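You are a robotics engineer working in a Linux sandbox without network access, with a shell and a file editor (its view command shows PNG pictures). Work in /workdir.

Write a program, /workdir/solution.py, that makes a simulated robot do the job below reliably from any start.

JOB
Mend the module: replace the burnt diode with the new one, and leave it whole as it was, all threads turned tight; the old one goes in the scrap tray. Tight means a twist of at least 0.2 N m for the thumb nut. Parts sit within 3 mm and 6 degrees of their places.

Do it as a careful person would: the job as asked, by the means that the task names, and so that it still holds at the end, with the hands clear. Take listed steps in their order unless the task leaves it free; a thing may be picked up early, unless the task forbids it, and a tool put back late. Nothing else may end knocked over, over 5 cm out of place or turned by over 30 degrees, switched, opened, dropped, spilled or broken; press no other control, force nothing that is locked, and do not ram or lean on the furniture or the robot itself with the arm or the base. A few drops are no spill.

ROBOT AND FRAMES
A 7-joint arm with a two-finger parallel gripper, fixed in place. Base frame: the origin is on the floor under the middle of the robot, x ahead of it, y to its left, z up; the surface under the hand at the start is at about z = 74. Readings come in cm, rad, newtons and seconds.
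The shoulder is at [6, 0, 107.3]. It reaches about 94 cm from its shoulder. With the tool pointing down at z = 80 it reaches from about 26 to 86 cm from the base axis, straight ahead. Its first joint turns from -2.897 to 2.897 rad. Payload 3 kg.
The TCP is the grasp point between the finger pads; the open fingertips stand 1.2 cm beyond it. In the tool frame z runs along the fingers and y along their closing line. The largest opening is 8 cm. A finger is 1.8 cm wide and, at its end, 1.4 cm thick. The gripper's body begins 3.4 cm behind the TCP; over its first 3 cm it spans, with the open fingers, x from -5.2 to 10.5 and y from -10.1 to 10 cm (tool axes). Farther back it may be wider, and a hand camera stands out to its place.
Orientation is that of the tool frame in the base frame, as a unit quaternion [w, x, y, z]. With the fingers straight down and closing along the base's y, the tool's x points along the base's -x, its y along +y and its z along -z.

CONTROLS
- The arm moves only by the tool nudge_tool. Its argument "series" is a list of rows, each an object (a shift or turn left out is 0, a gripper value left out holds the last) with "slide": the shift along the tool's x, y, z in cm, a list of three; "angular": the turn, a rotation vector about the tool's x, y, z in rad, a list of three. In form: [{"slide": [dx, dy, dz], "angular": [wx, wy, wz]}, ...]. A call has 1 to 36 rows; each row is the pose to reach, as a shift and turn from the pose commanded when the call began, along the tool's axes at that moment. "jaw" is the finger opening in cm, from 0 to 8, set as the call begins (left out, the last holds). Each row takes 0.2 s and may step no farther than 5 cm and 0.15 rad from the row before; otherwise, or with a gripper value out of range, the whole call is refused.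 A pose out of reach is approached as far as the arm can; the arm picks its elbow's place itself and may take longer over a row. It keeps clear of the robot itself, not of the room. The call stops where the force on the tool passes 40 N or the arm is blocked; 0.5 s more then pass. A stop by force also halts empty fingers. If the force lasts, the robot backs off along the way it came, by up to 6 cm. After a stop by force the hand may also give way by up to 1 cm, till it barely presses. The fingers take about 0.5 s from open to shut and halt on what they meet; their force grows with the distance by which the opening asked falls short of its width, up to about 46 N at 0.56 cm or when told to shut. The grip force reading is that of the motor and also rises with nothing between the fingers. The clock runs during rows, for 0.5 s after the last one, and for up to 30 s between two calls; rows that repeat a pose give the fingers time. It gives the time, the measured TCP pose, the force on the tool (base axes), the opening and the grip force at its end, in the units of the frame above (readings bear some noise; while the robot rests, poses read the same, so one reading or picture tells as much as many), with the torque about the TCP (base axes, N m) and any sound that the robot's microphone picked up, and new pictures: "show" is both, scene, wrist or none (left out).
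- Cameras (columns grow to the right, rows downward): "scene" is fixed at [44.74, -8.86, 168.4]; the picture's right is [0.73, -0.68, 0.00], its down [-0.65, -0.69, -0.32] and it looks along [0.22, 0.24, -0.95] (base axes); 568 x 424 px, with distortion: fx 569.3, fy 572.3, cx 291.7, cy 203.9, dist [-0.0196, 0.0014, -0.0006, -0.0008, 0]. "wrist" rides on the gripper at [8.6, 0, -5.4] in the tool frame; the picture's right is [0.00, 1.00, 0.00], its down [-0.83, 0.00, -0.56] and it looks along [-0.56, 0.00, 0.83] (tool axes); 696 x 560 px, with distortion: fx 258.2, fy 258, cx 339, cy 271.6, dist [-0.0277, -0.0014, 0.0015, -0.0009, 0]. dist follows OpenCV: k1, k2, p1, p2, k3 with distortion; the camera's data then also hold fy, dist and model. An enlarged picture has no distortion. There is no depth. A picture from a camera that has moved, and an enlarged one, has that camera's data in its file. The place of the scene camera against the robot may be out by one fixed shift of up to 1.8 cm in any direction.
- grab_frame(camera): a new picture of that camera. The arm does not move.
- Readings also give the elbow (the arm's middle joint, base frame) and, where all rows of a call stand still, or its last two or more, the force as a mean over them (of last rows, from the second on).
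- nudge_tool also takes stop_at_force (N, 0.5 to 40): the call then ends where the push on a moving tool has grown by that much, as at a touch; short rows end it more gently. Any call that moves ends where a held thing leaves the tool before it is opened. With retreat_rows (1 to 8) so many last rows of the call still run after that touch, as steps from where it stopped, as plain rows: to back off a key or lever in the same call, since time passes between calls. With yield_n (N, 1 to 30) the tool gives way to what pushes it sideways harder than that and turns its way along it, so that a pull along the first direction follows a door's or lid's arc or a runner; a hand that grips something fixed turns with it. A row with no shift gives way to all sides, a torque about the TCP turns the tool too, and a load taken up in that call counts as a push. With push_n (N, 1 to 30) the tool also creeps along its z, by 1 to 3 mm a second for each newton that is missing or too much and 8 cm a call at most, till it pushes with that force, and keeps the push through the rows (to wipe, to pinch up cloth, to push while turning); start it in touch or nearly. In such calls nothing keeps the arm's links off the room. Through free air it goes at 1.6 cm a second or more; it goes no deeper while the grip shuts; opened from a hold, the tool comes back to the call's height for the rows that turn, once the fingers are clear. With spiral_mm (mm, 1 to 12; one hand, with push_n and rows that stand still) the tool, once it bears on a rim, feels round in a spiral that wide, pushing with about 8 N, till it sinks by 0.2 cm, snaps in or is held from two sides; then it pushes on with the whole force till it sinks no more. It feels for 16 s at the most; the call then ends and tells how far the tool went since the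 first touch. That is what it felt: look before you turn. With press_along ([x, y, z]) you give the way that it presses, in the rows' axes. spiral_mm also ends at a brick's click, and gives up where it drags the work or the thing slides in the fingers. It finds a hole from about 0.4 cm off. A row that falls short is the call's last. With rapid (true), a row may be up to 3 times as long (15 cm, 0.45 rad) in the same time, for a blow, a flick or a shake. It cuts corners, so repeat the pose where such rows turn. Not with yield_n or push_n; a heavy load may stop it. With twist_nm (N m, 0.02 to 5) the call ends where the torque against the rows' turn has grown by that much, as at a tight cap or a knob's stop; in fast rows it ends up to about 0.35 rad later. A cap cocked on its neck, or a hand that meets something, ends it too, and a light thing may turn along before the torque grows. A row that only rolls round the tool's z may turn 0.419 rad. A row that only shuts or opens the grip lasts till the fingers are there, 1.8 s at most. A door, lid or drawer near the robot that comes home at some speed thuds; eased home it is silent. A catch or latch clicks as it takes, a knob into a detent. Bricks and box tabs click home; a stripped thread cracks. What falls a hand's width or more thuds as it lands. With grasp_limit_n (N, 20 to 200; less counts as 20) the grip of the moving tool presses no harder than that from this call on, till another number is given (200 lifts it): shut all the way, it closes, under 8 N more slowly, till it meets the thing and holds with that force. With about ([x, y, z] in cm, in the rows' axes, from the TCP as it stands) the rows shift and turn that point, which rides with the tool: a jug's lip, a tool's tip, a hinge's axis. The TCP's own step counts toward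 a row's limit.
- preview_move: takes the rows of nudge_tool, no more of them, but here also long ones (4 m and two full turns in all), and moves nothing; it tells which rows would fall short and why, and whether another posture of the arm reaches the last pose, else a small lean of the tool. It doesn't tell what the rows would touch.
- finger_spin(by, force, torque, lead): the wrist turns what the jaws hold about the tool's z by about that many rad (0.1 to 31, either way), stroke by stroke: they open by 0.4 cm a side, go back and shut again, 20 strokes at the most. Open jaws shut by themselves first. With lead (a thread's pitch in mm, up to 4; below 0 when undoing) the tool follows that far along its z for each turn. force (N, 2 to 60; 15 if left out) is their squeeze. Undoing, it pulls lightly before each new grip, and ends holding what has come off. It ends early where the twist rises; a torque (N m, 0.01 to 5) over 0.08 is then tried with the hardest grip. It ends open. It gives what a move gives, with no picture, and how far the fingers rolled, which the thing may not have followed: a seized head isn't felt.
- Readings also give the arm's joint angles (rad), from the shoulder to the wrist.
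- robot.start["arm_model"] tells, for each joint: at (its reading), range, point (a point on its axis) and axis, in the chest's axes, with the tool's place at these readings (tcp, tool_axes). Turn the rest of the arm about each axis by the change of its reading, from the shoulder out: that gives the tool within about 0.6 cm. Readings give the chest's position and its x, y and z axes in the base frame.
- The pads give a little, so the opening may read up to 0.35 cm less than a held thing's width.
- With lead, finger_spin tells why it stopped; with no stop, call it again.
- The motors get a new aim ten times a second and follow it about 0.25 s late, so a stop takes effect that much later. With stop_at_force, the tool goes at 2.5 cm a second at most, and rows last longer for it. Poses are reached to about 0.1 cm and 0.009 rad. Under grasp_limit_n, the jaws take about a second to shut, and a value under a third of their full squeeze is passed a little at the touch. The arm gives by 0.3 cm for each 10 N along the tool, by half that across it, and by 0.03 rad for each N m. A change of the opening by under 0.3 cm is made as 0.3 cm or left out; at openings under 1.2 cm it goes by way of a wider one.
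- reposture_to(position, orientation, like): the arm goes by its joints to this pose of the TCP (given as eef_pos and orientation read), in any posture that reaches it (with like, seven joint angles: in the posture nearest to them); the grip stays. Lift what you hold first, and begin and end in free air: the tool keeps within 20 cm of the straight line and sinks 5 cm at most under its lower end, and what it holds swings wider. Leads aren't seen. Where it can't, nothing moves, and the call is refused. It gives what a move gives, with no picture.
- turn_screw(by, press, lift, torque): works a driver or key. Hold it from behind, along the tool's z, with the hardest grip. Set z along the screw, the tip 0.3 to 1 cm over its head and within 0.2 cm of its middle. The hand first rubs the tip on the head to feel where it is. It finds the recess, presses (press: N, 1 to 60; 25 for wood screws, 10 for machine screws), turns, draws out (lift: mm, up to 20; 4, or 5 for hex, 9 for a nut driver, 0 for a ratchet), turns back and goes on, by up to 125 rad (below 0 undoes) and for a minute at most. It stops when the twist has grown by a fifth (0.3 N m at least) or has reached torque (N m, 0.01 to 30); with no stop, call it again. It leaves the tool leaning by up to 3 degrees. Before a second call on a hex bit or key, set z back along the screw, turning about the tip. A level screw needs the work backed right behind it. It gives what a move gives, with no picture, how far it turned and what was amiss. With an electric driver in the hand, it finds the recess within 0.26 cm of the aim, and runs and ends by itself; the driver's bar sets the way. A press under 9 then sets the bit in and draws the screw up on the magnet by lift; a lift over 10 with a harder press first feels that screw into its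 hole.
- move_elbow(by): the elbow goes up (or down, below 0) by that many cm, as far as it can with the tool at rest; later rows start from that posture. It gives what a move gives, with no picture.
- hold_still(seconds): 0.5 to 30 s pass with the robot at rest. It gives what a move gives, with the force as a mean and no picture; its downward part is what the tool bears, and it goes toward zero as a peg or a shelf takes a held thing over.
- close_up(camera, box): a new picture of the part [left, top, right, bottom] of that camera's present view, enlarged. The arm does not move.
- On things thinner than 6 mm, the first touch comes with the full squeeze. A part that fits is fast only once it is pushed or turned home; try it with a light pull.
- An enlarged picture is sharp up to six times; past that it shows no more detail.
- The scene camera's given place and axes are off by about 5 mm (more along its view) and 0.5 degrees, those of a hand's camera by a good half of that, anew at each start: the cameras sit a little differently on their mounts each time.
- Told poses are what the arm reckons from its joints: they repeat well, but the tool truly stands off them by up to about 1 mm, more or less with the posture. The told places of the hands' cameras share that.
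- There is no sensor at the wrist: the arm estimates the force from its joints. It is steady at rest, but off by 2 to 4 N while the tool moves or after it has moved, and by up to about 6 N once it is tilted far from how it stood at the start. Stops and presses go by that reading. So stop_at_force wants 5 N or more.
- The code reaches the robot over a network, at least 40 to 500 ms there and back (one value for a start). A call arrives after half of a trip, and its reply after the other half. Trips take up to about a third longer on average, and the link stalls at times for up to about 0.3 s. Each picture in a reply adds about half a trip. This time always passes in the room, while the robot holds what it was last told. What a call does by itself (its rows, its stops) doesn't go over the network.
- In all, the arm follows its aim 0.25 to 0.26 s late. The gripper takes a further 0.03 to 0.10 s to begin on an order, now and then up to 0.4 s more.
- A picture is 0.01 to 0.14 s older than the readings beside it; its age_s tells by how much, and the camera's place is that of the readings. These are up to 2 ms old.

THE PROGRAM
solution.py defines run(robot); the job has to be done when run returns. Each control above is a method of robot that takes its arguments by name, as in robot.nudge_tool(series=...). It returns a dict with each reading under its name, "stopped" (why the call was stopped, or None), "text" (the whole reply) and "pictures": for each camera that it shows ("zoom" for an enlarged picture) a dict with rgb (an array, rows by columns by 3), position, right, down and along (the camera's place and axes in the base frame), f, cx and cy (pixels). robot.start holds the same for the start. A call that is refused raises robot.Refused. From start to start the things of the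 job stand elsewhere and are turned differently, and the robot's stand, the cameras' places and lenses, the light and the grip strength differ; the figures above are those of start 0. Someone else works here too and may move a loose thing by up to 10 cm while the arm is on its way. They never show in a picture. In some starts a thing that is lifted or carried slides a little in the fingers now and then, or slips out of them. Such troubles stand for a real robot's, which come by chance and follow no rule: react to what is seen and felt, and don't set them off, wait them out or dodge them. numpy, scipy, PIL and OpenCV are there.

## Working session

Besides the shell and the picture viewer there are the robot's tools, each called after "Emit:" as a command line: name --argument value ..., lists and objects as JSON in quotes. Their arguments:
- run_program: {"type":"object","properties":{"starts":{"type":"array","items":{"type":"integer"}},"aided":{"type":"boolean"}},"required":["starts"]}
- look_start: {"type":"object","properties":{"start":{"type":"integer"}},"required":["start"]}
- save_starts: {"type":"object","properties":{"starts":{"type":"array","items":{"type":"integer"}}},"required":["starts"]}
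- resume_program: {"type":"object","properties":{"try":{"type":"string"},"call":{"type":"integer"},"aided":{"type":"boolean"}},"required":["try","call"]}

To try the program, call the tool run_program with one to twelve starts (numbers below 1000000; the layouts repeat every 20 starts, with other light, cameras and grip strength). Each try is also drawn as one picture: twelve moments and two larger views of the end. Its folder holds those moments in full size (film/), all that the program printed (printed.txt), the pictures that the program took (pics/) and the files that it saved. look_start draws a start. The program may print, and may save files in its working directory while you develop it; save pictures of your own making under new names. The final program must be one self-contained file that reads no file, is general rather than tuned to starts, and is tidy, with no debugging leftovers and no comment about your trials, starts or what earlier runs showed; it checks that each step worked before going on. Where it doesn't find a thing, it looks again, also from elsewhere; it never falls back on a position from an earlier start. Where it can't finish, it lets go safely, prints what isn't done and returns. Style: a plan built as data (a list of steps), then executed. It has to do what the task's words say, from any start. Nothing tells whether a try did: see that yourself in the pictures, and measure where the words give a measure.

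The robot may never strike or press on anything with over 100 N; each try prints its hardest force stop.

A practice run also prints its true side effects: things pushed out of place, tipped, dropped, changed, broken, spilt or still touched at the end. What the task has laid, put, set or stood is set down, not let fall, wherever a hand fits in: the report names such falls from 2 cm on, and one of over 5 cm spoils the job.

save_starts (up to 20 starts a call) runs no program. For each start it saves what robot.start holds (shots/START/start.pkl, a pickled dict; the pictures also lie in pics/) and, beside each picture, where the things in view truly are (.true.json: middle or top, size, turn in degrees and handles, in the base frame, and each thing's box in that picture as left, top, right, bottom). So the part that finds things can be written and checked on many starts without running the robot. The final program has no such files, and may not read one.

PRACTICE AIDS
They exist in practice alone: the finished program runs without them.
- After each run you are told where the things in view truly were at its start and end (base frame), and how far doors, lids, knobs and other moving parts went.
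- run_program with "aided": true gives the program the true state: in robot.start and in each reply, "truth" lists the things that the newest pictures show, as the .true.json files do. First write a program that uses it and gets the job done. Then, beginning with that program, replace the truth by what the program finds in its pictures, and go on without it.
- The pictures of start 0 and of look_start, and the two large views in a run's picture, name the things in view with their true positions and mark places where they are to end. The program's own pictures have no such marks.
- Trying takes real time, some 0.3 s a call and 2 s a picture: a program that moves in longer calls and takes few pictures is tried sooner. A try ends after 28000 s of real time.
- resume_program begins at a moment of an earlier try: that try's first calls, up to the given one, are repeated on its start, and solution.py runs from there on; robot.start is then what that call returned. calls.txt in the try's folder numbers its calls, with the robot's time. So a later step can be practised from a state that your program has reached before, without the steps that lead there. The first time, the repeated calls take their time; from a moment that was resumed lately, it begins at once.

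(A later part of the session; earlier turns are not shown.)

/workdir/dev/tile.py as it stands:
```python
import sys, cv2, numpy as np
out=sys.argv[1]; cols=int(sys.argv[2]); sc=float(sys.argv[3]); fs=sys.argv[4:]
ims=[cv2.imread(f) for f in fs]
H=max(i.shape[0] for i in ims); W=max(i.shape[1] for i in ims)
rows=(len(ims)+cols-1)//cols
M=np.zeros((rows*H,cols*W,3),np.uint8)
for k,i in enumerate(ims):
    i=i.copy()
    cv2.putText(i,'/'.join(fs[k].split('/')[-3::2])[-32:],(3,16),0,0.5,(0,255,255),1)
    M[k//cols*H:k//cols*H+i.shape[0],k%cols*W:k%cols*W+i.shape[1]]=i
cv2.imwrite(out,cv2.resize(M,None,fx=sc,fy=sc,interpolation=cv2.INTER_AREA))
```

```bash
cd /workdir && cat dev/xlib.py dev/e2.py dev/e3.py && cat dev/v1.py dev/v3.py
```

```text
import numpy as np, cv2, time, pickle
from scipy.spatial.transform import Rotation as Rot
np.set_printoptions(precision=3, suppress=True, linewidth=160)
def down(yaw):
    c,s=np.cos(yaw),np.sin(yaw)
    return np.array([[-c,-s,0],[-s,c,0],[0,0,-1.]])
class X:
    def __init__(s,robot):
        s.r=robot; s.take(robot.start); s.log=[]
    def take(s,rep):
        if 'eef_pos' in rep:
            s.last=rep; s.p=np.array(rep['eef_pos']); q=rep['orientation']; s.R=Rot.from_quat([q[1],q[2],q[3],q[0]]).as_matrix()
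        if rep.get('truth'): s.truth=rep['truth']
        return rep
    def go(s,p=None,R=None,step=3.0,astep=0.12,hold=0,**kw):
        p=s.p if p is None else np.array(p,float); R=s.R if R is None else R
        d=s.R.T@(p-s.p); w=Rot.from_matrix(s.R.T@R).as_rotvec()
        n=int(max(1,np.ceil(np.linalg.norm(d)/step),np.ceil(np.linalg.norm(w)/astep)))
        if n+hold>36:
            f=30/n
            s.go(s.p+(p-s.p)*f,s.R@Rot.from_rotvec(w*f).as_matrix(),step*1.05,astep*1.05,**kw)
            return s.go(p,R,step,astep,hold,**kw)
        rows=[dict(slide=list(map(float,d*k/n)),angular=list(map(float,w*k/n))) for k in range(1,n+1)]
        rows+=[rows[-1]]*hold
        rep=s.take(s.r.nudge_tool(series=rows,**kw))
        print('go',p,'err',s.p-p,Rot.from_matrix(R.T@s.R).as_rotvec(),'F',rep['wrist_force'],'T',rep['wrist_torque'],'w',rep['grip_width'],rep['finger_force'],'stop',str(rep['stopped'])[:60],'t',rep['clock'])
        return rep
    def jaw(s,w,n=1,**kw):
        rep=s.take(s.r.nudge_tool(series=[{}]*n,jaw=w,**kw))
        print('jaw',w,'p',s.p,'F',rep['wrist_force'],'T',rep['wrist_torque'],'w',rep['grip_width'],rep['finger_force'],'stop',str(rep['stopped'])[:60],'t',rep['clock'])
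        return rep
    def things(s,name):
        return [t for t in s.truth if t['name']==name and 'centre' in t]
    def zoom(s,box,cam='wrist'):
        r=s.r.close_up(camera=cam,box=[int(b) for b in box]); s.take(r); return r['pictures']['zoom']
    def zoomat(s,P,half):
        c=s.p+s.R@np.array([8.6,0,-5.4]); A=np.array([[0,1,0],[-.829,0,-.559],[-.559,0,.829]])@s.R.T
        v=A@(np.array(P)-c); u=339+258*v[0]/v[2]; w=272+258*v[1]/v[2]; h=max(58,258*half/v[2])
        return s.zoom([max(0,u-h),max(0,w-h*.8),min(696,u+h),min(560,w+h*.8)])
def rz(a): return Rot.from_rotvec([0,0,a]).as_matrix()
def roll(x,p,yaw_from,yaw_to,**kw):
    d=x.R.T@(np.array(p)-x.p); n=int(np.ceil(abs(yaw_to-yaw_from)/0.40)); rows=[]
    for k in range(1,n+1):
        w=Rot.from_matrix(x.R.T@down(yaw_from+(yaw_to-yaw_from)*k/n)).as_rotvec()
        rows.append(dict(slide=[0,0,0],angular=[0,0,float(-(yaw_to-yaw_from)*k/n)]))
    rep=x.take(x.r.nudge_tool(series=rows,**kw))
    print('roll err',x.p-p,Rot.from_matrix(down(yaw_to).T@x.R).as_rotvec(),'F',rep['wrist_force'],'T',rep['wrist_torque'],'w',rep['grip_width'],rep['finger_force'],'q',rep['joint angles'][2],rep['joint angles'][6],'stop',str(rep['stopped'])[:60],'t',rep['clock'])
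    return rep
def look(x,*names):
    r=x.take(x.r.grab_frame(camera='wrist'))
    for t in x.truth:
        if t['name'] not in('leaflet','scrap tray','diode holder') and (not names or t['name'] in names): print('   ',t['name'],t['centre'],t['size'],t['yaw'],t['tilt'],t['foot_top_z'])
    return r

def tail(r): print('   >>',r['text'].split('chest axes')[1].split('\n',1)[1:], r['eef_pos'], r['wrist_force'], r['wrist_torque'], r['grip_width'], r['clock'])
def run(robot):
    x=X(robot)
    lid=x.things('diode box lid')[0]; nuts=[np.array(t['centre']) for t in x.things('thumb nut')]
    C=np.array(lid['centre']); my=np.radians(lid['yaw']); yaw=my+np.pi
    U=np.array([np.cos(my),np.sin(my),0]); V=np.array([-U[1],U[0],0]); Z=np.array([0,0,1.]); O=C*[1,1,0]
    R=down(yaw)
    x.go([C[0]*.9,C[1]*.9,98],down(my+np.pi/2))
    for w in (8,6,4,2.5,1.2,0):
        x.jaw(w,n=3)
        x.zoom([339-58-w*13,315,339+58+w*13,425])
    x.jaw(4)
    for dy,h,du in ((0,12,0),(-90,10,0),(-180,10,0),(-90,5,0),(0,5,5)):
        x.go(O+du*U+(81+h)*Z,down(yaw+np.radians(dy)),show='wrist')
        x.zoomat(O+81*Z,8)
    for i,n in enumerate(nuts):
        y0=yaw-2.5; y1=y0+np.pi
        x.go(n+[0,0,4],down(y0),jaw=3.6)
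        p=np.array([n[0],n[1],80.95])
        x.go(p,down(y0),step=1)
        for k in range(12):
            x.go(p,down(y0))
            x.jaw(2.3)
            p=p+[0,0,.05]
            roll(x,p,y0,y1)
            if k%4==0: look(x)
            x.jaw(3.6)
            roll(x,p,y1,y0)
        x.go(p,down(y0))
        r=x.take(robot.finger_spin(by=-12,force=25,lead=-1.0)); print(r['text'].split('chest axes')[1])
        look(x)
        x.go(x.p+[0,0,2.5],step=1)
        x.go(None,R,show='wrist'); x.zoomat(x.p,2.5)
        P=O+13*U+(i*8-4)*V
        x.go(P+x.p[2]*Z,R)
        x.go(P+78*Z,R)
        x.go(P+75*Z,R,stop_at_force=6,step=.25)
        x.jaw(4); x.go(P+86*Z,R); look(x)
    x.go(O+86*Z,R,jaw=7); look(x); x.zoomat(O+79*Z,8)
    C=np.array(x.things('diode box lid')[0]['centre'])*[1,1,0]
    x.go(C+79*Z,R,step=1.5); x.jaw(0); x.go(C+84*Z,R,step=.5); look(x)
    P=O+40*U-3*V
    x.go(P+84*Z,R); x.go(P+78*Z,R); x.go(P+76*Z,R,stop_at_force=6,step=.25); x.jaw(7); x.go(P+86*Z,R); look(x)
    x.go(O+86*Z,R); look(x); x.zoomat(O+78*Z,8)
    hs=x.things('heat sink')[0]
    x.go(O+84*Z,down(yaw-np.pi/2)); look(x); x.zoomat(O+78*Z,8)
    x.go(O+84*Z,R,jaw=hs['size'][1]+1.2)
    C=np.array(hs['centre'])*[1,1,0]
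    x.go(C+(hs['foot_top_z'][0]+1.2)*Z,R,step=1,stop_at_force=8); x.jaw(0); x.go(C+84*Z,R,step=.5); look(x)
    P=O+40*U+6*V
    x.go(P+84*Z,R); x.go(P+77*Z,R); x.go(P+74.5*Z,R,stop_at_force=6,step=.25); x.jaw(5); x.go(P+86*Z,R); look(x)
    x.go(O+86*Z,R); look(x); x.zoomat(O+77*Z,7)
    x.go(O+84*Z,down(yaw-np.pi/2)); look(x); x.zoomat(O+77*Z,7)
def run(robot):
    x=X(robot); look(x,'x')
    m=x.things('upturned module')[0]
    C=np.array(m['centre']); my=np.radians(m['yaw']); yaw=my+np.pi
    U=np.array([np.cos(my),np.sin(my),0]); V=np.array([-U[1],U[0],0]); Z=np.array([0,0,1.]); O=C*[1,1,0]
    R=down(yaw); H=[1,1,0]
    B=np.array(x.things('burnt diode')[0]['centre'])*H
    tray=np.array([63.8,-17.2,0]); N=np.array([70.5,41.1,0]); ny=np.radians(45)
    x.go(B+82*Z,R,jaw=2.4); x.go(B+77.7*Z,R,step=1,stop_at_force=8); x.go(B+77.7*Z,R); x.zoomat(x.p,2.5)
    x.jaw(0)
    for k in range(1,7):
        x.go(B+(77.7+k*.15)*Z,R)
    look(x,'burnt diode','upturned module')
    x.go(B+83*Z,R); x.zoomat(x.p,2.5); x.zoomat(B+76*Z,5)
    x.go(B+84*Z,down(yaw-np.pi/2)); x.zoomat(B+76*Z,5)
    x.go(tray+84*Z,down(yaw-np.pi/2)); x.go(tray+78*Z); x.go(tray+76*Z,step=.25,stop_at_force=6); x.jaw(3); x.go(tray+86*Z); look(x,'burnt diode')
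    x.go(N+86*Z,down(ny)); x.go(N+80*Z,down(ny)); x.zoomat(N+75.5*Z,2.5)
    x.go(N+80*Z,down(ny-np.pi/2)); x.zoomat(N+75.5*Z,2.5)
    x.go(N+80*Z,down(ny)); x.go(N+76.6*Z,down(ny),step=1); x.go(N+76.6*Z,down(ny)); x.zoomat(N+75.5*Z,2.5); x.jaw(0); look(x,'diode')
    x.go(N+84*Z); x.zoomat(x.p,2.5)
    x.go(B+84*Z,R); x.go(B+79.2*Z,R,step=1); x.go(B+79.2*Z,R); x.zoomat(x.p+[0,0,-1],2.5); look(x,'diode')
    x.go(B+77.2*Z,R,step=.2,stop_at_force=6); look(x,'diode')
    r=x.take(robot.nudge_tool(series=[{}]*10,push_n=20,spiral_mm=3)); tail(r); look(x,'diode')
    x.zoomat(x.p+[0,0,-1],2.5)
    x.jaw(2.4); x.go(B+84*Z,R); look(x,'diode','upturned module')
    P=O+40*U+6*V
    x.go(P+84*Z,R,jaw=4.2); x.zoomat(P+75*Z,7); x.go(P+75.3*Z,R); x.jaw(0); x.go(P+83*Z,R); look(x,'heat sink'); x.zoomat(x.p+2*U,4)
    x.go(O+83*Z,R); x.go(O+82*Z,R);x.go(O+82*Z,R); look(x,'heat sink'); x.go(O+78.5*Z,R,step=.25,stop_at_force=6); look(x,'heat sink'); x.jaw(4.2); x.go(O+84*Z,R)
    P=O+40*U-3*V
    x.go(P+84*Z,R,jaw=7); x.zoomat(P+77*Z,8); x.go(P+76.8*Z,R); x.jaw(0); x.go(P+84.5*Z,R); look(x,'diode box lid'); x.zoomat(x.p+2*U,4)
    x.go(O+84.5*Z,R); x.go(O+81*Z,R);x.go(O+81*Z,R); look(x,'diode box lid'); x.go(O+78.5*Z,R,step=.25,stop_at_force=6); look(x,'diode box lid'); x.jaw(7); x.go(O+84*Z,R)
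    for i in range(2):
        P=O+13*U+(i*8-4)*V
        x.go(P+84*Z,R,jaw=3.8); x.go(P+76.1*Z,R); x.go(P+76.1*Z,R); x.jaw(2.3); x.go(P+83*Z,R)
        S=O+(i*10-5)*U
        x.go(S+83*Z,R); x.go(S+82.3*Z,R); x.go(S+81*Z,R,step=.2,stop_at_force=6); look(x,'thumb nut')
        if i==0:
            for k in range(3):
                r=x.take(robot.finger_spin(by=6.3 if k==0 else 31,force=20,lead=1.0,torque=.35)); tail(r); look(x,'thumb nut','upturned module')
        else:
            y1=yaw-2.5; y0=y1+np.pi; p=x.p.copy()
            roll(x,p,yaw,y1); x.jaw(3.6); roll(x,p,y1,y0)
            for k in range(12):
                p=p-[0,0,.05]; x.go(p,down(y0)); x.jaw(2.3); roll(x,p,y0,y1,twist_nm=.3)
                if k%3==0: look(x,'thumb nut')
                x.jaw(3.6); roll(x,p,y1,y0)
            r=x.take(robot.finger_spin(by=12,force=20,lead=1.0,torque=.35)); tail(r); look(x,'thumb nut','upturned module')
        x.go(x.p+4*Z); x.go(None,R)
    look(x)
    print('\n'*3000)
from dl import *
closed=Shape(rim(block(13.6,5.6,0.6,5.4),0.25)+sum([ring(1.31,6.9,48,x)+ring(0.31,6.9,16,x) for x in(-5,5)],[]),boxes=[block(2.2,2.2,5.4,6.9,x) for x in(-5,5)])
for run,M in (('005_start0',tp(63.1,10,-84)),('005_start3',tp(38.8,43.2,-45))):
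    fs=sorted(glob.glob(f'../runs/{run}/pics/*zoom.png'))[6:11]
    vs=[View(pic(f)) for f in fs]
    t=time.time()
    sight=[(v,closed,lambda n,v=v: inverse(nudged(v.told,n[:6]))@nudged(M,n[6:])) for v in vs]
    n,share=fit_edges(sight,[.4,.4,.4,.008,.008,.008,.15,.15,0,0,0,.02])
    print(n,share,time.time()-t)
    mount=pose(n[:3],n[3:6]); M2=nudged(M,n[6:])
    vs=[View(pic(f),mount) for f in fs]
    for v in vs:
        T,s=fit_pose([v],closed,M2,[.3,.3,.3,0,0,.03]); print('  ',(inverse(M2)@T)[:3,3],turn_of(inverse(M2)@T),s)
    pickle.dump((mount,M2),open(f'cal_{run}.pkl','wb'))
tile([overlay(v,[(closed,M2)]) for v in vs],3,0.8)
from dl import *
ims=[]
for s in range(20):
    d=pickle.load(open(f'../shots/{s}/start.pkl','rb')); p=d['pictures']['scene']
    tr={t['name']:t for t in json.load(open(f'../shots/{s}/pics/000_scene.true.json'))['things'] if 'centre' in t}
    v=View(p,cast=light_cast(p['rgb'])); t=time.time()
    c=[search_colours([v],MODULE.shape,(*b[:2],74,0),(5,5,0,np.pi/2)) for b in blobs(v,MODULE,77)]
    c.sort(key=lambda a:-a[1]); M=c[0][0]; m=tr['upturned module']
    if M[:2,1]@M[:2,3]<0: M=M@spin(np.pi)
    L,ls=search_colours([v],LEAFLET.shape,(*placed(M,(0,22,0)),yaw_of(M)),(16,16,0,.45),trials=4000)
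    out=f"{s} mod {M[:2,3]-m['centre'][:2]} {np.degrees(wrapped(yaw_of(M)-np.radians(m['yaw']))):.1f} {[round(float(a[1]),2) for a in c[:3]]} leaf {placed(inverse(M),L[:3,3])[:2].round(1)} {np.degrees(yaw_of(inverse(M)@L)):.0f} {ls:.2f}"
    for k in (TRAY,HOLDER):
        c=[search_colours([v],k.shape,(*b[:2],74,0),(2,2,0,np.pi/2)) for b in blobs(v,k,76)]
        out+=' | '+' '.join(f'{placed(inverse(M),a[0][:3,3])[:2].round(0)} {a[1]:.2f}' for a in c)
    bl=blobs(v,DIODE,75.8); out+=f" dio {len(bl)} {min(length(b[:2]-tr['diode']['centre'][:2]) for b in bl):.1f} {time.time()-t:.1f}s"
    print(out)
    if s in (0,7,11,13,16,18):
        im=np.zeros(v.rgb.shape,np.uint8)+60
        for n,col in (('table',(60,100,140)),('pale',(230,230,230)),('dark',(0,0,0)),('gold',(0,220,255)),('blue',(255,100,0)),('burnt',(0,0,255))): im[v.colour(n)>0]=col
        for q in v.project(placed(L,[(x,h/2,h) for x in(-21,0,21) for h in (0,8,16,26.5)])): cv2.circle(im,tuple(int(a) for a in q),3,(0,255,0),-1)
        ims.append(im)
tile(ims,3,.9)
```

```bash
cd /workdir && python dev/tile.py dev/t.png 3 1.0 shots/0/pics/000_scene.png shots/7/pics/000_scene.png shots/17/pics/000_scene.png shots/12/pics/000_scene.png shots/13/pics/000_scene.png shots/2/pics/000_scene.png && cat shots/0/pics/000_scene.true.json | head -c 2500; ls runs; ls runs/005_start0/pics | head -80; cat runs/006_start0/printed.txt | tail -n 3120 | head -130 | cut -c1-330
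```

```text
{"time_s": 0.0, "things": [{"name": "upturned module", "centre": [63.1, 10.0, 77.1], "size": [34.0, 24.0, 6.3], "yaw": -84.0, "tilt": 0, "foot_top_z": [74.0, 80.3], "box": [170, 124, 417, 358]}, {"name": "diode box lid", "centre": [63.1, 10.0, 77.8], "size": [13.6, 5.6, 3.2], "yaw": -84.0, "tilt": 0, "foot_top_z": [76.2, 79.4], "box": [250, 189, 336, 271]}, {"name": "diode", "centre": [70.5, 41.1, 75.3], "size": [1.8, 1.2, 2.7], "yaw": -135.0, "tilt": 0, "foot_top_z": [74.0, 76.7], "box": [201, 80, 209, 94]}, {"name": "thumb nut", "centre": [62.6, 14.9, 80.1], "size": [2.7, 2.6, 1.5], "yaw": -84.0, "tilt": 0, "foot_top_z": [79.4, 80.9], "box": [261, 197, 277, 215]}, {"name": "thumb nut", "centre": [63.7, 5.0, 80.1], "size": [2.7, 2.6, 1.5], "yaw": -84.0, "tilt": 0, "foot_top_z": [79.4, 80.9], "box": [308, 236, 325, 254]}, {"name": "scrap tray", "top": [63.8, -17.2, 74.4], "size": [10.0, 8.0], "yaw": -90.0}, {"name": "scrap tray", "centre": [63.8, -17.2, 75.4], "size": [11.0, 9.0, 2.8], "yaw": -90.0, "tilt": 0, "foot_top_z": [74.0, 76.8], "box": [370, 308, 459, 398]}]}002_start1
003_start13
004_start0
005_start0
005_start3
006_start0
000_scene.json
000_scene.png
000_wrist.json
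000_wrist.png
003_zoom.json
003_zoom.png
006_zoom.json
006_zoom.png
008_zoom.json
008_zoom.png
010_zoom.json
010_zoom.png
012_zoom.json
012_zoom.png
015_zoom.json
015_zoom.png
017_wrist.json
017_wrist.png
019_zoom.json
019_zoom.png
020_wrist.json
020_wrist.png
021_zoom.json
021_zoom.png
022_wrist.json
022_wrist.png
024_zoom.json
024_zoom.png
025_wrist.json
025_wrist.png
026_zoom.json
026_zoom.png
027_wrist.json
027_wrist.png
029_zoom.json
029_zoom.png
037_wrist.json
037_wrist.png
063_wrist.json
063_wrist.png
089_wrist.json
089_wrist.png
114_wrist.json
114_wrist.png
116_wrist.json
116_wrist.png
117_zoom.json
117_zoom.png
124_wrist.json
124_wrist.png
131_wrist.json
131_wrist.png
155_wrist.json
155_wrist.png
179_wrist.json
179_wrist.png
202_wrist.json
202_wrist.png
204_wrist.json
204_wrist.png
205_zoom.json
205_zoom.png
211_wrist.json
211_wrist.png
214_wrist.json
214_wrist.png
215_zoom.json
215_zoom.png
219_wrist.json
219_wrist.png
226_wrist.json
226_wrist.png
228_wrist.json
228_wrist.png
229_zoom.json
229_zoom.png
231_wrist.json
231_wrist.png
232_zoom.json
232_zoom.png
go [63.1 10.  82. ] err [ 0.02  0.01 -0.05] [-0.002  0.004 -0.001] F [-1.6, 1.1, 0.3] T [0.03, -0.1, -0.03] w 2.42 0.0 stop None t 341.6
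go [63.1 10.  77.7] err [0.02 0.05 0.04] [0.003 0.    0.003] F [-1.5, 0.8, 0.7] T [0.06, -0.18, -0.01] w 2.42 0.1 stop None t 343.9
go [63.1 10.  77.7] err [-0.05  0.    0.04] [ 0.004 -0.001  0.003] F [-1.5, 0.8, 0.6] T [-0.08, -0.2, -0.1] w 2.42 0.0 stop None t 344.8
jaw 0 p [63.04 10.01 77.76] F [-1.6, 0.2, 1.2] T [0.15, -0.17, 0.0] w 1.13 46.4 stop None t 346.0
go [63.1  10.   77.85] err [-0.04  0.02 -0.09] [-0.006 -0.     0.004] F [-2.9, 2.3, 0.5] T [0.07, -0.11, 0.0] w 1.13 45.9 stop None t 347.0
go [63.1 10.  78. ] err [-0.01 -0.01 -0.18] [-0.007 -0.002  0.003] F [-2.2, 2.1, -5.4] T [0.1, -0.09, 0.05] w 1.13 46.5 stop None t 347.8
go [63.1  10.   78.15] err [ 0.1  -0.06  0.36] [0.006 0.    0.003] F [-4.4, -0.3, 1.2] T [0.01, 0.16, -0.07] w 1.13 46.6 stop None t 348.7
go [63.1 10.  78.3] err [ 0.12 -0.02  0.14] [ 0.007  0.002 -0.006] F [-2.8, -1.3, 3.4] T [0.09, -0.16, -0.03] w 1.13 46.1 stop None t 349.5
go [63.1  10.   78.45] err [ 0.13 -0.02 -0.01] [0.003 0.    0.006] F [-0.1, -1.5, 3.5] T [0.18, -0.24, -0.06] w 1.13 45.7 stop None t 350.4
go [63.1 10.  78.6] err [0.09 0.01 0.03] [ 0.     0.    -0.003] F [3.3, 0.6, 1.4] T [0.01, -0.25, -0.01] w 1.13 46.0 stop None t 351.2
    upturned module [63.2, 9.9, 77.1] [34.0, 24.0, 6.3] -84.0 0 [74.0, 80.3]
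    burnt diode [63.2, 10.0, 77.3] [1.8, 1.2, 2.7] -84.0 1 [76.0, 78.7]
go [63.1 10.  83. ] err [-0.35  0.01 -0.34] [-0.011 -0.001 -0.003] F [-0.9, -0.2, -0.6] T [0.19, -0.09, -0.06] w 1.13 46.1 stop None t 352.5
go [63.1 10.  84. ] err [ 0.04  0.   -0.01] [ 0.004 -0.004 -0.003] F [-1.6, -0.2, 0.3] T [0.12, -0.15, 0.04] w 1.13 46.0 stop None t 356.5
go [ 63.8 -17.2  84. ] err [-0.15  0.07 -0.08] [-0.002 -0.002  0.003] F [-2.1, 1.8, -0.8] T [-0.08, -0.16, -0.04] w 1.13 46.0 stop None t 359.3
go [ 63.8 -17.2  78. ] err [ 0.02 -0.04  0.  ] [ 0.002  0.    -0.   ] F [-1.9, -0.2, 1.2] T [0.16, -0.26, -0.12] w 1.13 46.1 stop None t 360.4
go [ 63.8 -17.2  76. ] err [-0.05 -0.01  1.04] [-0.002 -0.     0.   ] F [-0.7, 0.7, 1.2] T [0.08, -0.02, -0.06] w 1.13 45.9 stop stopped in row 6: the force on the tool changed by as much a t 362.3
jaw 3 p [ 63.76 -17.2   77.03] F [-0.6, 0.8, 0.5] T [0.08, -0.03, -0.06] w 3.0 0.0 stop None t 363.3
go [ 63.8 -17.2  86. ] err [ 0.03  0.   -0.03] [0. 0. 0.] F [-0.4, 0.2, -0.3] T [0.12, -0.13, -0.12] w 3.0 0.1 stop None t 364.7
    burnt diode [63.7, -17.3, 75.7] [1.8, 1.2, 2.7] -174.0 0 [74.4, 77.1]
go [70.5 41.1 86. ] err [ 0.14 -0.06  0.11] [-0.005  0.002  0.008] F [-0.8, -0.1, 1.0] T [0.1, -0.1, 0.07] w 3.0 0.0 stop None t 369.6
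go [70.5 41.1 80. ] err [0.03 0.01 0.02] [ 0.002  0.001 -0.002] F [-1.9, 0.8, 1.2] T [0.04, -0.24, -0.05] w 3.0 0.1 stop None t 370.8
go [70.5 41.1 80. ] err [-0.04  0.   -0.05] [-0.006  0.002 -0.003] F [-1.5, -0.2, 0.3] T [0.16, -0.1, -0.03] w 3.0 0.2 stop None t 374.5
go [70.5 41.1 80. ] err [ 0.04 -0.04 -0.02] [ 0.     0.004 -0.   ] F [-2.1, 1.6, -0.3] T [0.01, -0.25, -0.13] w 3.0 0.2 stop None t 378.2
go [70.5 41.1 76.6] err [ 0.02 -0.03  0.04] [ 0.001 -0.002  0.001] F [-0.1, 0.0, -0.1] T [0.13, 0.1, 0.01] w 3.0 0.1 stop None t 379.6
go [70.5 41.1 76.6] err [-0.01 -0.01  0.03] [ 0.001 -0.002  0.001] F [-0.2, 0.3, -0.2] T [0.08, 0.1, -0.03] w 3.0 0.1 stop None t 380.4
jaw 0 p [70.51 41.11 76.6 ] F [0.1, 0.5, 2.0] T [0.08, 0.09, -0.01] w 1.13 46.1 stop None t 381.7
    diode [70.5, 41.1, 75.3] [1.8, 1.2, 2.7] -135.0 0 [74.0, 76.7]
go [70.5 41.1 84. ] err [-0.02  0.06  0.  ] [-0.003  0.001  0.   ] F [-1.1, 0.4, 0.4] T [0.05, -0.08, -0.07] w 1.13 46.0 stop None t 383.1
go [63.1 10.  84. ] err [-0.04  0.    0.05] [ 0.004  0.002 -0.001] F [-0.9, 0.6, 1.3] T [0.09, -0.1, -0.03] w 1.13 45.6 stop None t 386.2
go [63.1 10.  79.2] err [ 0.12 -0.05  0.08] [ 0.004  0.002 -0.   ] F [-1.2, 0.1, 2.3] T [0.18, -0.09, 0.03] w 1.13 46.4 stop None t 387.9
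go [63.1 10.  79.2] err [-0.04  0.05 -0.04] [-0.011  0.002 -0.   ] F [-0.7, 0.4, 1.4] T [0.1, -0.14, -0.12] w 1.13 46.3 stop None t 388.7
    diode [62.9, 12.6, 76.5] [1.8, 1.2, 2.7] -84.0 0 [75.1, 77.8]
    diode [63.1, 10.0, 77.9] [1.8, 1.2, 2.7] -84.0 1 [76.5, 79.3]
    diode [63.5, 7.2, 76.5] [1.8, 1.2, 2.7] -84.0 0 [75.1, 77.8]
go [63.1 10.  77.2] err [-0.01  0.06  1.41] [-0.009  0.002 -0.   ] F [-0.4, 1.5, 2.2] T [0.05, 0.01, -0.04] w 1.13 45.2 stop stopped in row 5: the force on the tool changed by as much a t 390.9
    diode [62.9, 12.6, 76.5] [1.8, 1.2, 2.7] -84.0 0 [75.1, 77.8]
    diode [63.1, 10.0, 77.4] [1.8, 1.2, 2.7] -84.0 1 [76.0, 78.7]
    diode [63.5, 7.2, 76.5] [1.8, 1.2, 2.7] -84.0 0 [75.1, 77.8]
   >> ['heard: snap\nstopped in row 10: it sank and bears again, or is held from two sides; the commanded pose is now the measured one'] [63.18, 10.03, 77.7] [-1.8, -0.2, 2.1] [-0.01, -0.09, -0.01] 1.13 394.8
    diode [62.9, 12.6, 76.5] [1.8, 1.2, 2.7] -84.0 0 [75.1, 77.8]
    diode [63.2, 10.0, 76.5] [1.8, 1.2, 2.7] -84.0 1 [75.1, 77.8]
    diode [63.5, 7.2, 76.5] [1.8, 1.2, 2.7] -84.0 0 [75.1, 77.8]
jaw 2.4 p [63.17 10.03 77.69] F [-2.2, 0.5, 0.9] T [0.0, -0.09, -0.01] w 2.42 0.0 stop None t 396.1
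go [63.1 10.  84. ] err [ 0.01 -0.05 -0.04] [ 0.007 -0.001 -0.003] F [-0.9, 0.0, 0.0] T [0.04, -0.07, -0.08] w 2.42 0.1 stop None t 397.4
    upturned module [63.2, 9.9, 77.1] [34.0, 24.0, 6.3] -84.0 0 [74.0, 80.3]
    diode [62.9, 12.6, 76.5] [1.8, 1.2, 2.7] -84.0 0 [75.1, 77.8]
    diode [63.2, 10.0, 76.5] [1.8, 1.2, 2.7] -84.0 1 [75.1, 77.8]
    diode [63.5, 7.2, 76.5] [1.8, 1.2, 2.7] -84.0 0 [75.1, 77.8]
go [ 73.248 -29.154  84.   ] err [-0.178 -0.026  0.1  ] [-0.003 -0.    -0.   ] F [0.2, 0.6, -0.3] T [0.1, -0.03, 0.1] w 4.21 0.1 stop None t 401.0
go [ 73.248 -29.154  75.3  ] err [-0.048  0.084 -0.06 ] [-0.004 -0.002 -0.   ] F [-0.8, 0.9, 2.0] T [0.02, -0.25, -0.07] w 4.21 0.3 stop stopped in row 3: the force on the tool passed its limit at  t 402.8
jaw 0 p [ 73.23 -29.07  75.25] F [-1.3, 0.9, 1.0] T [-0.06, -0.18, -0.1] w 2.92 45.8 stop None t 404.3
go [ 73.248 -29.154  83.   ] err [ 0.012 -0.006 -0.06 ] [-0.004 -0.002 -0.   ] F [-0.8, 0.4, 0.5] T [0.03, 0.05, 0.05] w 0.0 35.0 stop stopped in row 3: the held thing left the tool; the commande t 405.6
    heat sink [74.1, -29.1, 74.6] [12.0, 3.0, 1.2] -87.0 0 [74.0, 75.1]
go [63.1 10.  83. ] err [-0.06  0.02 -0.03] [-0.     0.003  0.001] F [-0.5, 1.0, 0.6] T [-0.03, -0.15, -0.04] w 0.0 35.0 stop None t 409.5
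go [63.1 10.  82. ] err [0. 0. 0.] [ 0.  0. -0.] F [-1.5, 0.1, 1.2] T [0.1, -0.19, -0.08] w 0.0 35.4 stop None t 410.3
go [63.1 10.  82. ] err [ 0.01 -0.01  0.03] [0.    0.    0.001] F [-1.5, 0.1, 1.1] T [0.1, -0.18, -0.07] w 0.0 35.6 stop None t 411.2
    heat sink [74.1, -29.1, 74.6] [12.0, 3.0, 1.2] -87.0 0 [74.0, 75.1]
go [63.1 10.  78.5] err [ 0.02 -0.01  0.51] [0.    0.    0.001] F [-1.5, 1.4, 1.5] T [-0.06, -0.1, -0.09] w 0.0 35.5 stop stopped in row 15: the force on the tool changed by as much  t 415.0
    heat sink [74.1, -29.1, 74.6] [12.0, 3.0, 1.2] -87.0 0 [74.0, 75.1]
jaw 4.2 p [63.15  9.99 79.02] F [-1.1, 0.7, 0.9] T [-0.02, -0.11, -0.11] w 4.17 0.0 stop None t 416.3
go [63.1 10.  84. ] err [-0.1  -0.03 -0.05] [ 0.003  0.    -0.008] F [-1.2, 0.6, 0.6] T [0.13, -0.11, -0.03] w 4.17 0.1 stop None t 417.3
go [ 64.298 -30.094  84.   ] err [-0.048  0.034 -0.03 ] [ 0.    -0.006  0.006] F [-2.0, 1.8, 0.4] T [0.0, -0.15, -0.21] w 6.98 0.1 stop None t 420.7
go [ 64.298 -30.094  76.8  ] err [-0.038 -0.096  0.   ] [ 0.004  0.002 -0.001] F [-2.0, 1.1, 1.2] T [-0.03, -0.2, -0.18] w 6.98 0.0 stop None t 422.2
jaw 0 p [ 64.25 -30.14  76.78] F [-2.2, 0.3, 0.6] T [0.15, -0.22, -0.04] w 5.54 46.2 stop None t 423.7
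go [ 64.298 -30.094  84.5  ] err [-0.048  0.004 -0.05 ] [ 0.    -0.003 -0.003] F [-0.8, 0.2, -2.1] T [0.15, 0.0, -0.16] w 5.54 46.0 stop None t 425.0
    diode box lid [64.3, -30.2, 83.3] [13.6, 5.6, 3.2] -83.0 1 [81.7, 85.0]
go [63.1 10.  84.5] err [ 0.21 -0.04  0.11] [ 0.    -0.003 -0.003] F [-1.5, -0.1, 0.1] T [0.13, -0.18, -0.06] w 5.54 46.2 stop None t 428.9
go [63.1 10.  81. ] err [ 0.03  0.06 -0.05] [0.003 0.003 0.007] F [-1.3, 2.2, -0.3] T [-0.14, -0.16, -0.07] w 5.54 46.3 stop None t 429.9
go [63.1 10.  81. ] err [-0.03 -0.04  0.03] [-0.003 -0.003 -0.003] F [-1.0, 0.5, -0.6] T [0.07, -0.04, 0.02] w 5.54 46.7 stop None t 430.7
    diode box lid [63.1, 9.8, 79.9] [13.6, 5.6, 3.2] -83.0 1 [78.2, 81.5]
go [63.1 10.  78.5] err [ 0.   -0.03  0.49] [ 0.003  0.003 -0.   ] F [-0.6, 2.3, 2.9] T [-0.17, -0.05, -0.11] w 5.54 46.0 stop stopped in row 11: the force on the tool changed by as much  t 433.7
    diode box lid [63.1, 9.8, 77.8] [13.6, 5.6, 3.2] -84.0 0 [76.2, 79.4]
jaw 7 p [63.1   9.97 78.99] F [-0.5, 2.1, 2.4] T [-0.06, -0.04, -0.12] w 7.06 0.1 stop None t 434.8
go [63.1 10.  84. ] err [0.01 0.03 0.03] [-0.003 -0.003 -0.   ] F [-2.6, 0.7, -0.1] T [0.09, -0.29, -0.12] w 7.06 0.1 stop None t 435.8
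go [60.481 -3.347 84.   ] err [-0.051 -0.053 -0.03 ] [ 0.006  0.    -0.003] F [-1.6, 1.2, -0.1] T [-0.07, -0.14, -0.09] w 3.86 0.0 stop None t 437.5
go [60.481 -3.347 76.1  ] err [ 0.009 -0.023  0.04 ] [-0.001  0.001  0.006] F [-0.4, 1.3, 1.7] T [0.08, 0.04, -0.2] w 3.86 0.1 stop None t 438.7
go [60.481 -3.347 76.1  ] err [-0.011 -0.003  0.07 ] [0.001 0.001 0.003] F [-0.7, 0.8, 1.9] T [0.07, -0.02, -0.22] w 3.86 0.0 stop None t 439.5
jaw 2.3 p [60.46 -3.34 76.09] F [-0.7, 0.3, -0.2] T [0.22, -0.08, -0.11] w 2.54 19.0 stop None t 440.6
go [60.481 -3.347 83.   ] err [-0.041 -0.013  0.03 ] [-0.001  0.001  0.003] F [-1.1, 0.7, 0.4] T [0.03, -0.07, 0.01] w 2.54 19.1 stop None t 441.8
go [62.577 14.973 83.   ] err [0.103 0.037 0.06 ] [ 0.004 -0.001  0.006] F [-1.6, -0.7, 0.5] T [0.19, -0.12, -0.03] w 2.54 19.2 stop None t 443.9
go [62.577 14.973 82.3  ] err [-0.057  0.037 -0.03 ] [-0.001  0.001 -0.003] F [-2.5, 1.1, -0.5] T [-0.09, -0.25, -0.03] w 2.54 18.9 stop None t 444.7
go [62.577 14.973 81.   ] err [-0.017 -0.003  0.42 ] [-0.001  0.001 -0.003] F [-1.9, 0.4, 2.5] T [0.04, -0.13, -0.11] w 2.54 19.1 stop stopped in row 7: the force on the tool changed by as much a t 446.6
    thumb nut [62.6, 14.9, 80.7] [2.7, 2.6, 1.5] 60.0 0 [80.0, 81.5]
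    thumb nut [68.4, -2.6, 75.3] [2.7, 2.6, 1.5] 60.0 0 [74.6, 76.1]
   >> ['stops so far: 1, the hardest at 40 N\nfingers rolled: 6.301\nstrokes: 3'] [62.54, 14.86, 81.36] [-1.9, 1.8, 0.6] [-0.17, -0.26, -0.01] 3.94 466.1
    upturned module [63.1, 9.9, 77.1] [34.0, 24.0, 6.3] -84.0 0 [74.0, 80.3]
    thumb nut [62.6, 14.8, 80.6] [2.7, 2.6, 1.5] 59.0 0 [79.9, 81.4]
    thumb nut [68.4, -2.7, 75.3] [2.7, 2.6, 1.5] 60.0 0 [74.6, 76.1]
   >> ['stops so far: 1, the hardest at 40 N\nfingers rolled: 16.406\nstrokes: 6'] [62.44, 14.78, 81.15] [-1.5, 0.0, -0.3] [0.11, -0.02, -0.12] 3.94 527.7
    upturned module [63.0, 9.8, 77.1] [34.0, 24.0, 6.3] -83.0 0 [74.0, 80.3]
    thumb nut [62.5, 14.8, 80.4] [2.7, 2.6, 1.5] -161.0 0 [79.6, 81.1]
    thumb nut [68.4, -2.7, 75.3] [2.7, 2.6, 1.5] 60.0 0 [74.6, 76.1]
   >> ['stops so far: 1, the hardest at 40 N\nfingers rolled: 15.533\nstrokes: 6'] [62.32, 14.72, 80.96] [-0.9, 0.2, 0.9] [0.12, -0.05, -0.06] 3.94 589.9
    upturned module [62.9, 9.7, 77.1] [34.0, 24.0, 6.3] -83.0 0 [74.0, 80.3]
    thumb nut [62.3, 14.7, 80.1] [2.7, 2.6, 1.5] 42.0 0 [79.4, 80.9]
    thumb nut [68.3, -2.8, 75.3] [2.7, 2.6, 1.5] 60.0 0 [74.6, 76.1]
go [62.32 14.72 84.96] err [-0.01 -0.02  0.04] [-0.001  0.002 -0.   ] F [-1.9, -0.7, -0.4] T [0.16, -0.16, 0.05] w 3.94 0.0 stop None t 591.2
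go [62.31 14.7  85.  ] err [ 0.02 -0.03 -0.03] [ 0.013  0.007 -2.021] F [-1.1, -0.4, -0.4] T [0.26, -0.13, -0.03] w 3.94 0.1 stop None t 593.9
go [68.437 -2.511 84.   ] err [-6.167 17.091  0.98 ] [ 0.013  0.007 -2.019] F [-0.7, 1.1, 0.0] T [-0.01, -0.17, 0.05] w 3.94 0.0 stop None t 594.9
go [68.437 -2.511 76.1  ] err [-6.167 17.091  8.87 ] [ 0.013  0.007 -2.019] F [-0.8, 1.1, 0.0] T [0.0, -0.18, 0.05] w 3.94 0.1 stop None t 595.9
go [68.437 -2.511 76.1  ] err [-6.167 17.091  8.87 ] [ 0.013  0.007 -2.019] F [-0.7, 1.0, -0.1] T [0.01, -0.18, 0.05] w 3.94 0.1 stop None t 596.9
jaw 2.3 p [62.31 14.56 84.97] F [-0.3, 0.2, 0.1] T [0.18, 0.03, -0.03] w 2.34 0.0 stop None t 598.1
go [68.437 -2.511 83.   ] err [-6.127 17.061  1.97 ] [ 0.013  0.007 -2.019] F [-0.2, 0.3, 0.1] T [0.17, 0.04, -0.02] w 2.34 0.1 stop None t 599.1
go [63.623  5.027 83.   ] err [-1.313  9.533  1.97 ] [ 0.013  0.007 -2.019] F [-0.3, 0.3, 0.1] T [0.17, 0.04, -0.02] w 2.34 0.1 stop None t 600.1
go [63.623  5.027 82.3  ] err [-1.313  9.523  2.67 ] [ 0.013  0.007 -2.019] F [-0.3, 0.3, 0.1] T [0.17, 0.04, -0.02] w 2.34 0.0 stop None t 601.1
go [63.053  9.16  82.723] err [-0.743  5.39   2.247] [ 0.007  0.004 -1.143] F [-0.2, 0.3, 0.1] T [0.17, 0.03, -0.02] w 2.34 0.1 stop None t 602.3
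go [63.053  9.16  82.723] err [-0.743  5.39   2.247] [ 0.007  0.004 -1.143] F [-0.2, 0.3, 0.1] T [0.17, 0.04, -0.02] w 2.34 0.0 stop None t 603.5
go [63.053  9.16  82.723] err [-0.743  5.39   2.247] [ 0.007  0.004 -1.143] F [-0.3, 0.3, 0.2] T [0.17, 0.03, -0.02] w 2.34 0.0 stop None t 604.7
go [63.053  9.16  82.723] err [-0.743  5.4    2.247] [ 0.007  0.004 -1.143] F [-0.2, 0.3, 0.1] T [0.17, 0.04, -0.02] w 2.34 0.0 stop None t 605.9
go [63.053  9.164 82.723] err [-0.743  5.386  2.247] [ 0.007  0.004 -1.143] F [-0.3, 0.3, 0.1] T [0.17, 0.02, -0.02] w 2.34 0.0 stop None t 607.1
go [63.053  9.16  82.723] err [-0.743  5.39   2.247] [ 0.007  0.004 -1.143] F [-0.3, 0.4, 0.1] T [0.16, 0.02, -0.02] w 2.34 0.1 stop None t 608.4
go [63.053  9.16  82.723] err [-0.743  5.4    2.247] [ 0.007  0.004 -1.143] F [-0.3, 0.4, 0.1] T [0.16, 0.03, -0.01] w 2.34 0.1 stop None t 609.5
go [63.053  9.164 82.723] err [-0.743  5.386  2.247] [ 0.007  0.004 -1.143] F [-0.2, 0.4, 0.1] T [0.16, 0.03, -0.02] w 2.34 0.0 stop None t 610.7
go [63.053  9.16  82.723] err [-0.743  5.39   2.247] [ 0.007  0.004 -1.143] F [-0.3, 0.4, 0.1] T [0.16, 0.03, -0.02] w 2.34 0.0 stop None t 611.9
go [63.053  9.16  82.723] err [-0.743  5.39   2.247] [ 0.007  0.004 -1.143] F [-0.3, 0.4, 0.1] T [0.16, 0.03, -0.02] w 2.34 0.1 stop None t 613.1
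go [63.053  9.16  82.723] err [-0.743  5.39   2.247] [ 0.007  0.004 -1.143] F [-0.2, 0.4, 0.0] T [0.16, 0.03, -0.02] w 2.34 0.0 stop None t 614.3
go [63.053  9.16  82.723] err [-0.743  5.4    2.247] [ 0.007  0.004 -1.143] F [-0.2, 0.4, 0.1] T [0.16, 0.03, -0.02] w 2.34 0.1 stop None t 615.5
go [63.053  9.164 82.723] err [-0.743  5.386  2.247] [ 0.007  0.004 -1.143] F [-0.3, 0.4, 0.1] T [0.17, 0.03, -0.02] w 2.34 0.1 stop None t 616.7
go [63.053  9.16  82.723] err [-0.743  5.39   2.247] [ 0.007  0.004 -1.143] F [-0.2, 0.4, 0.1] T [0.17, 0.04, -0.02] w 2.34 0.0 stop None t 617.9
go [63.053  9.16  82.723] err [-0.743  5.4    2.247] [ 0.007  0.004 -1.143] F [-0.2, 0.4, 0.1] T [0.17, 0.04, -0.02] w 2.34 0.0 stop None t 619.1
go [63.053  9.164 82.723] err [-0.743  5.386  2.247] [ 0.007  0.004 -1.143] F [-0.2, 0.4, 0.0] T [0.17, 0.04, -0.02] w 2.34 0.0 stop None t 620.3
go [63.053  9.16  82.723] err [-0.743  5.39   2.247] [ 0.007  0.004 -1.143] F [-0.3, 0.4, 0.0] T [0.17, 0.04, -0.02] w 2.34 0.2 stop None t 621.4
go [63.053  9.16  82.723] err [-0.743  5.39   2.247] [ 0.007  0.004 -1.143] F [-0.3, 0.3, 0.1] T [0.18, 0.04, -0.03] w 2.34 0.1 stop None t 622.6
go [63.053  9.16  82.723] err [-0.743  5.4    2.247] [ 0.007  0.004 -1.143] F [-0.3, 0.3, 0.0] T [0.18, 0.03, -0.03] w 2.34 0.1 stop None t 623.9
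go [63.053  9.164 82.723] err [-0.743  5.386  2.247] [ 0.007  0.004 -1.143] F [-0.3, 0.4, 0.1] T [0.18, 0.03, -0.03] w 2.34 0.1 stop None t 625.1
go [63.053  9.16  82.723] err [-0.743  5.39   2.247] [ 0.007  0.004 -1.143] F [-0.4, 0.4, 0.1] T [0.17, 0.03, -0.03] w 2.34 0.1 stop None t 626.3
go [63.053  9.16  82.723] err [-0.743  5.39   2.247] [ 0.007  0.004 -1.143] F [-0.3, 0.3, 0.1] T [0.18, 0.03, -0.03] w 2.34 0.1 stop None t 627.5
go [63.053  9.16  82.723] err [-0.743  5.4    2.247] [ 0.007  0.004 -1.143] F [-0.3, 0.4, 0.1] T [0.17, 0.03, -0.04] w 2.34 0.1 stop None t 628.7
go [63.053  9.164 82.723] err [-0.743  5.386  2.247] [ 0.007  0.004 -1.143] F [-0.3, 0.3, 0.0] T [0.18, 0.03, -0.03] w 2.34 0.0 stop None t 629.9
```

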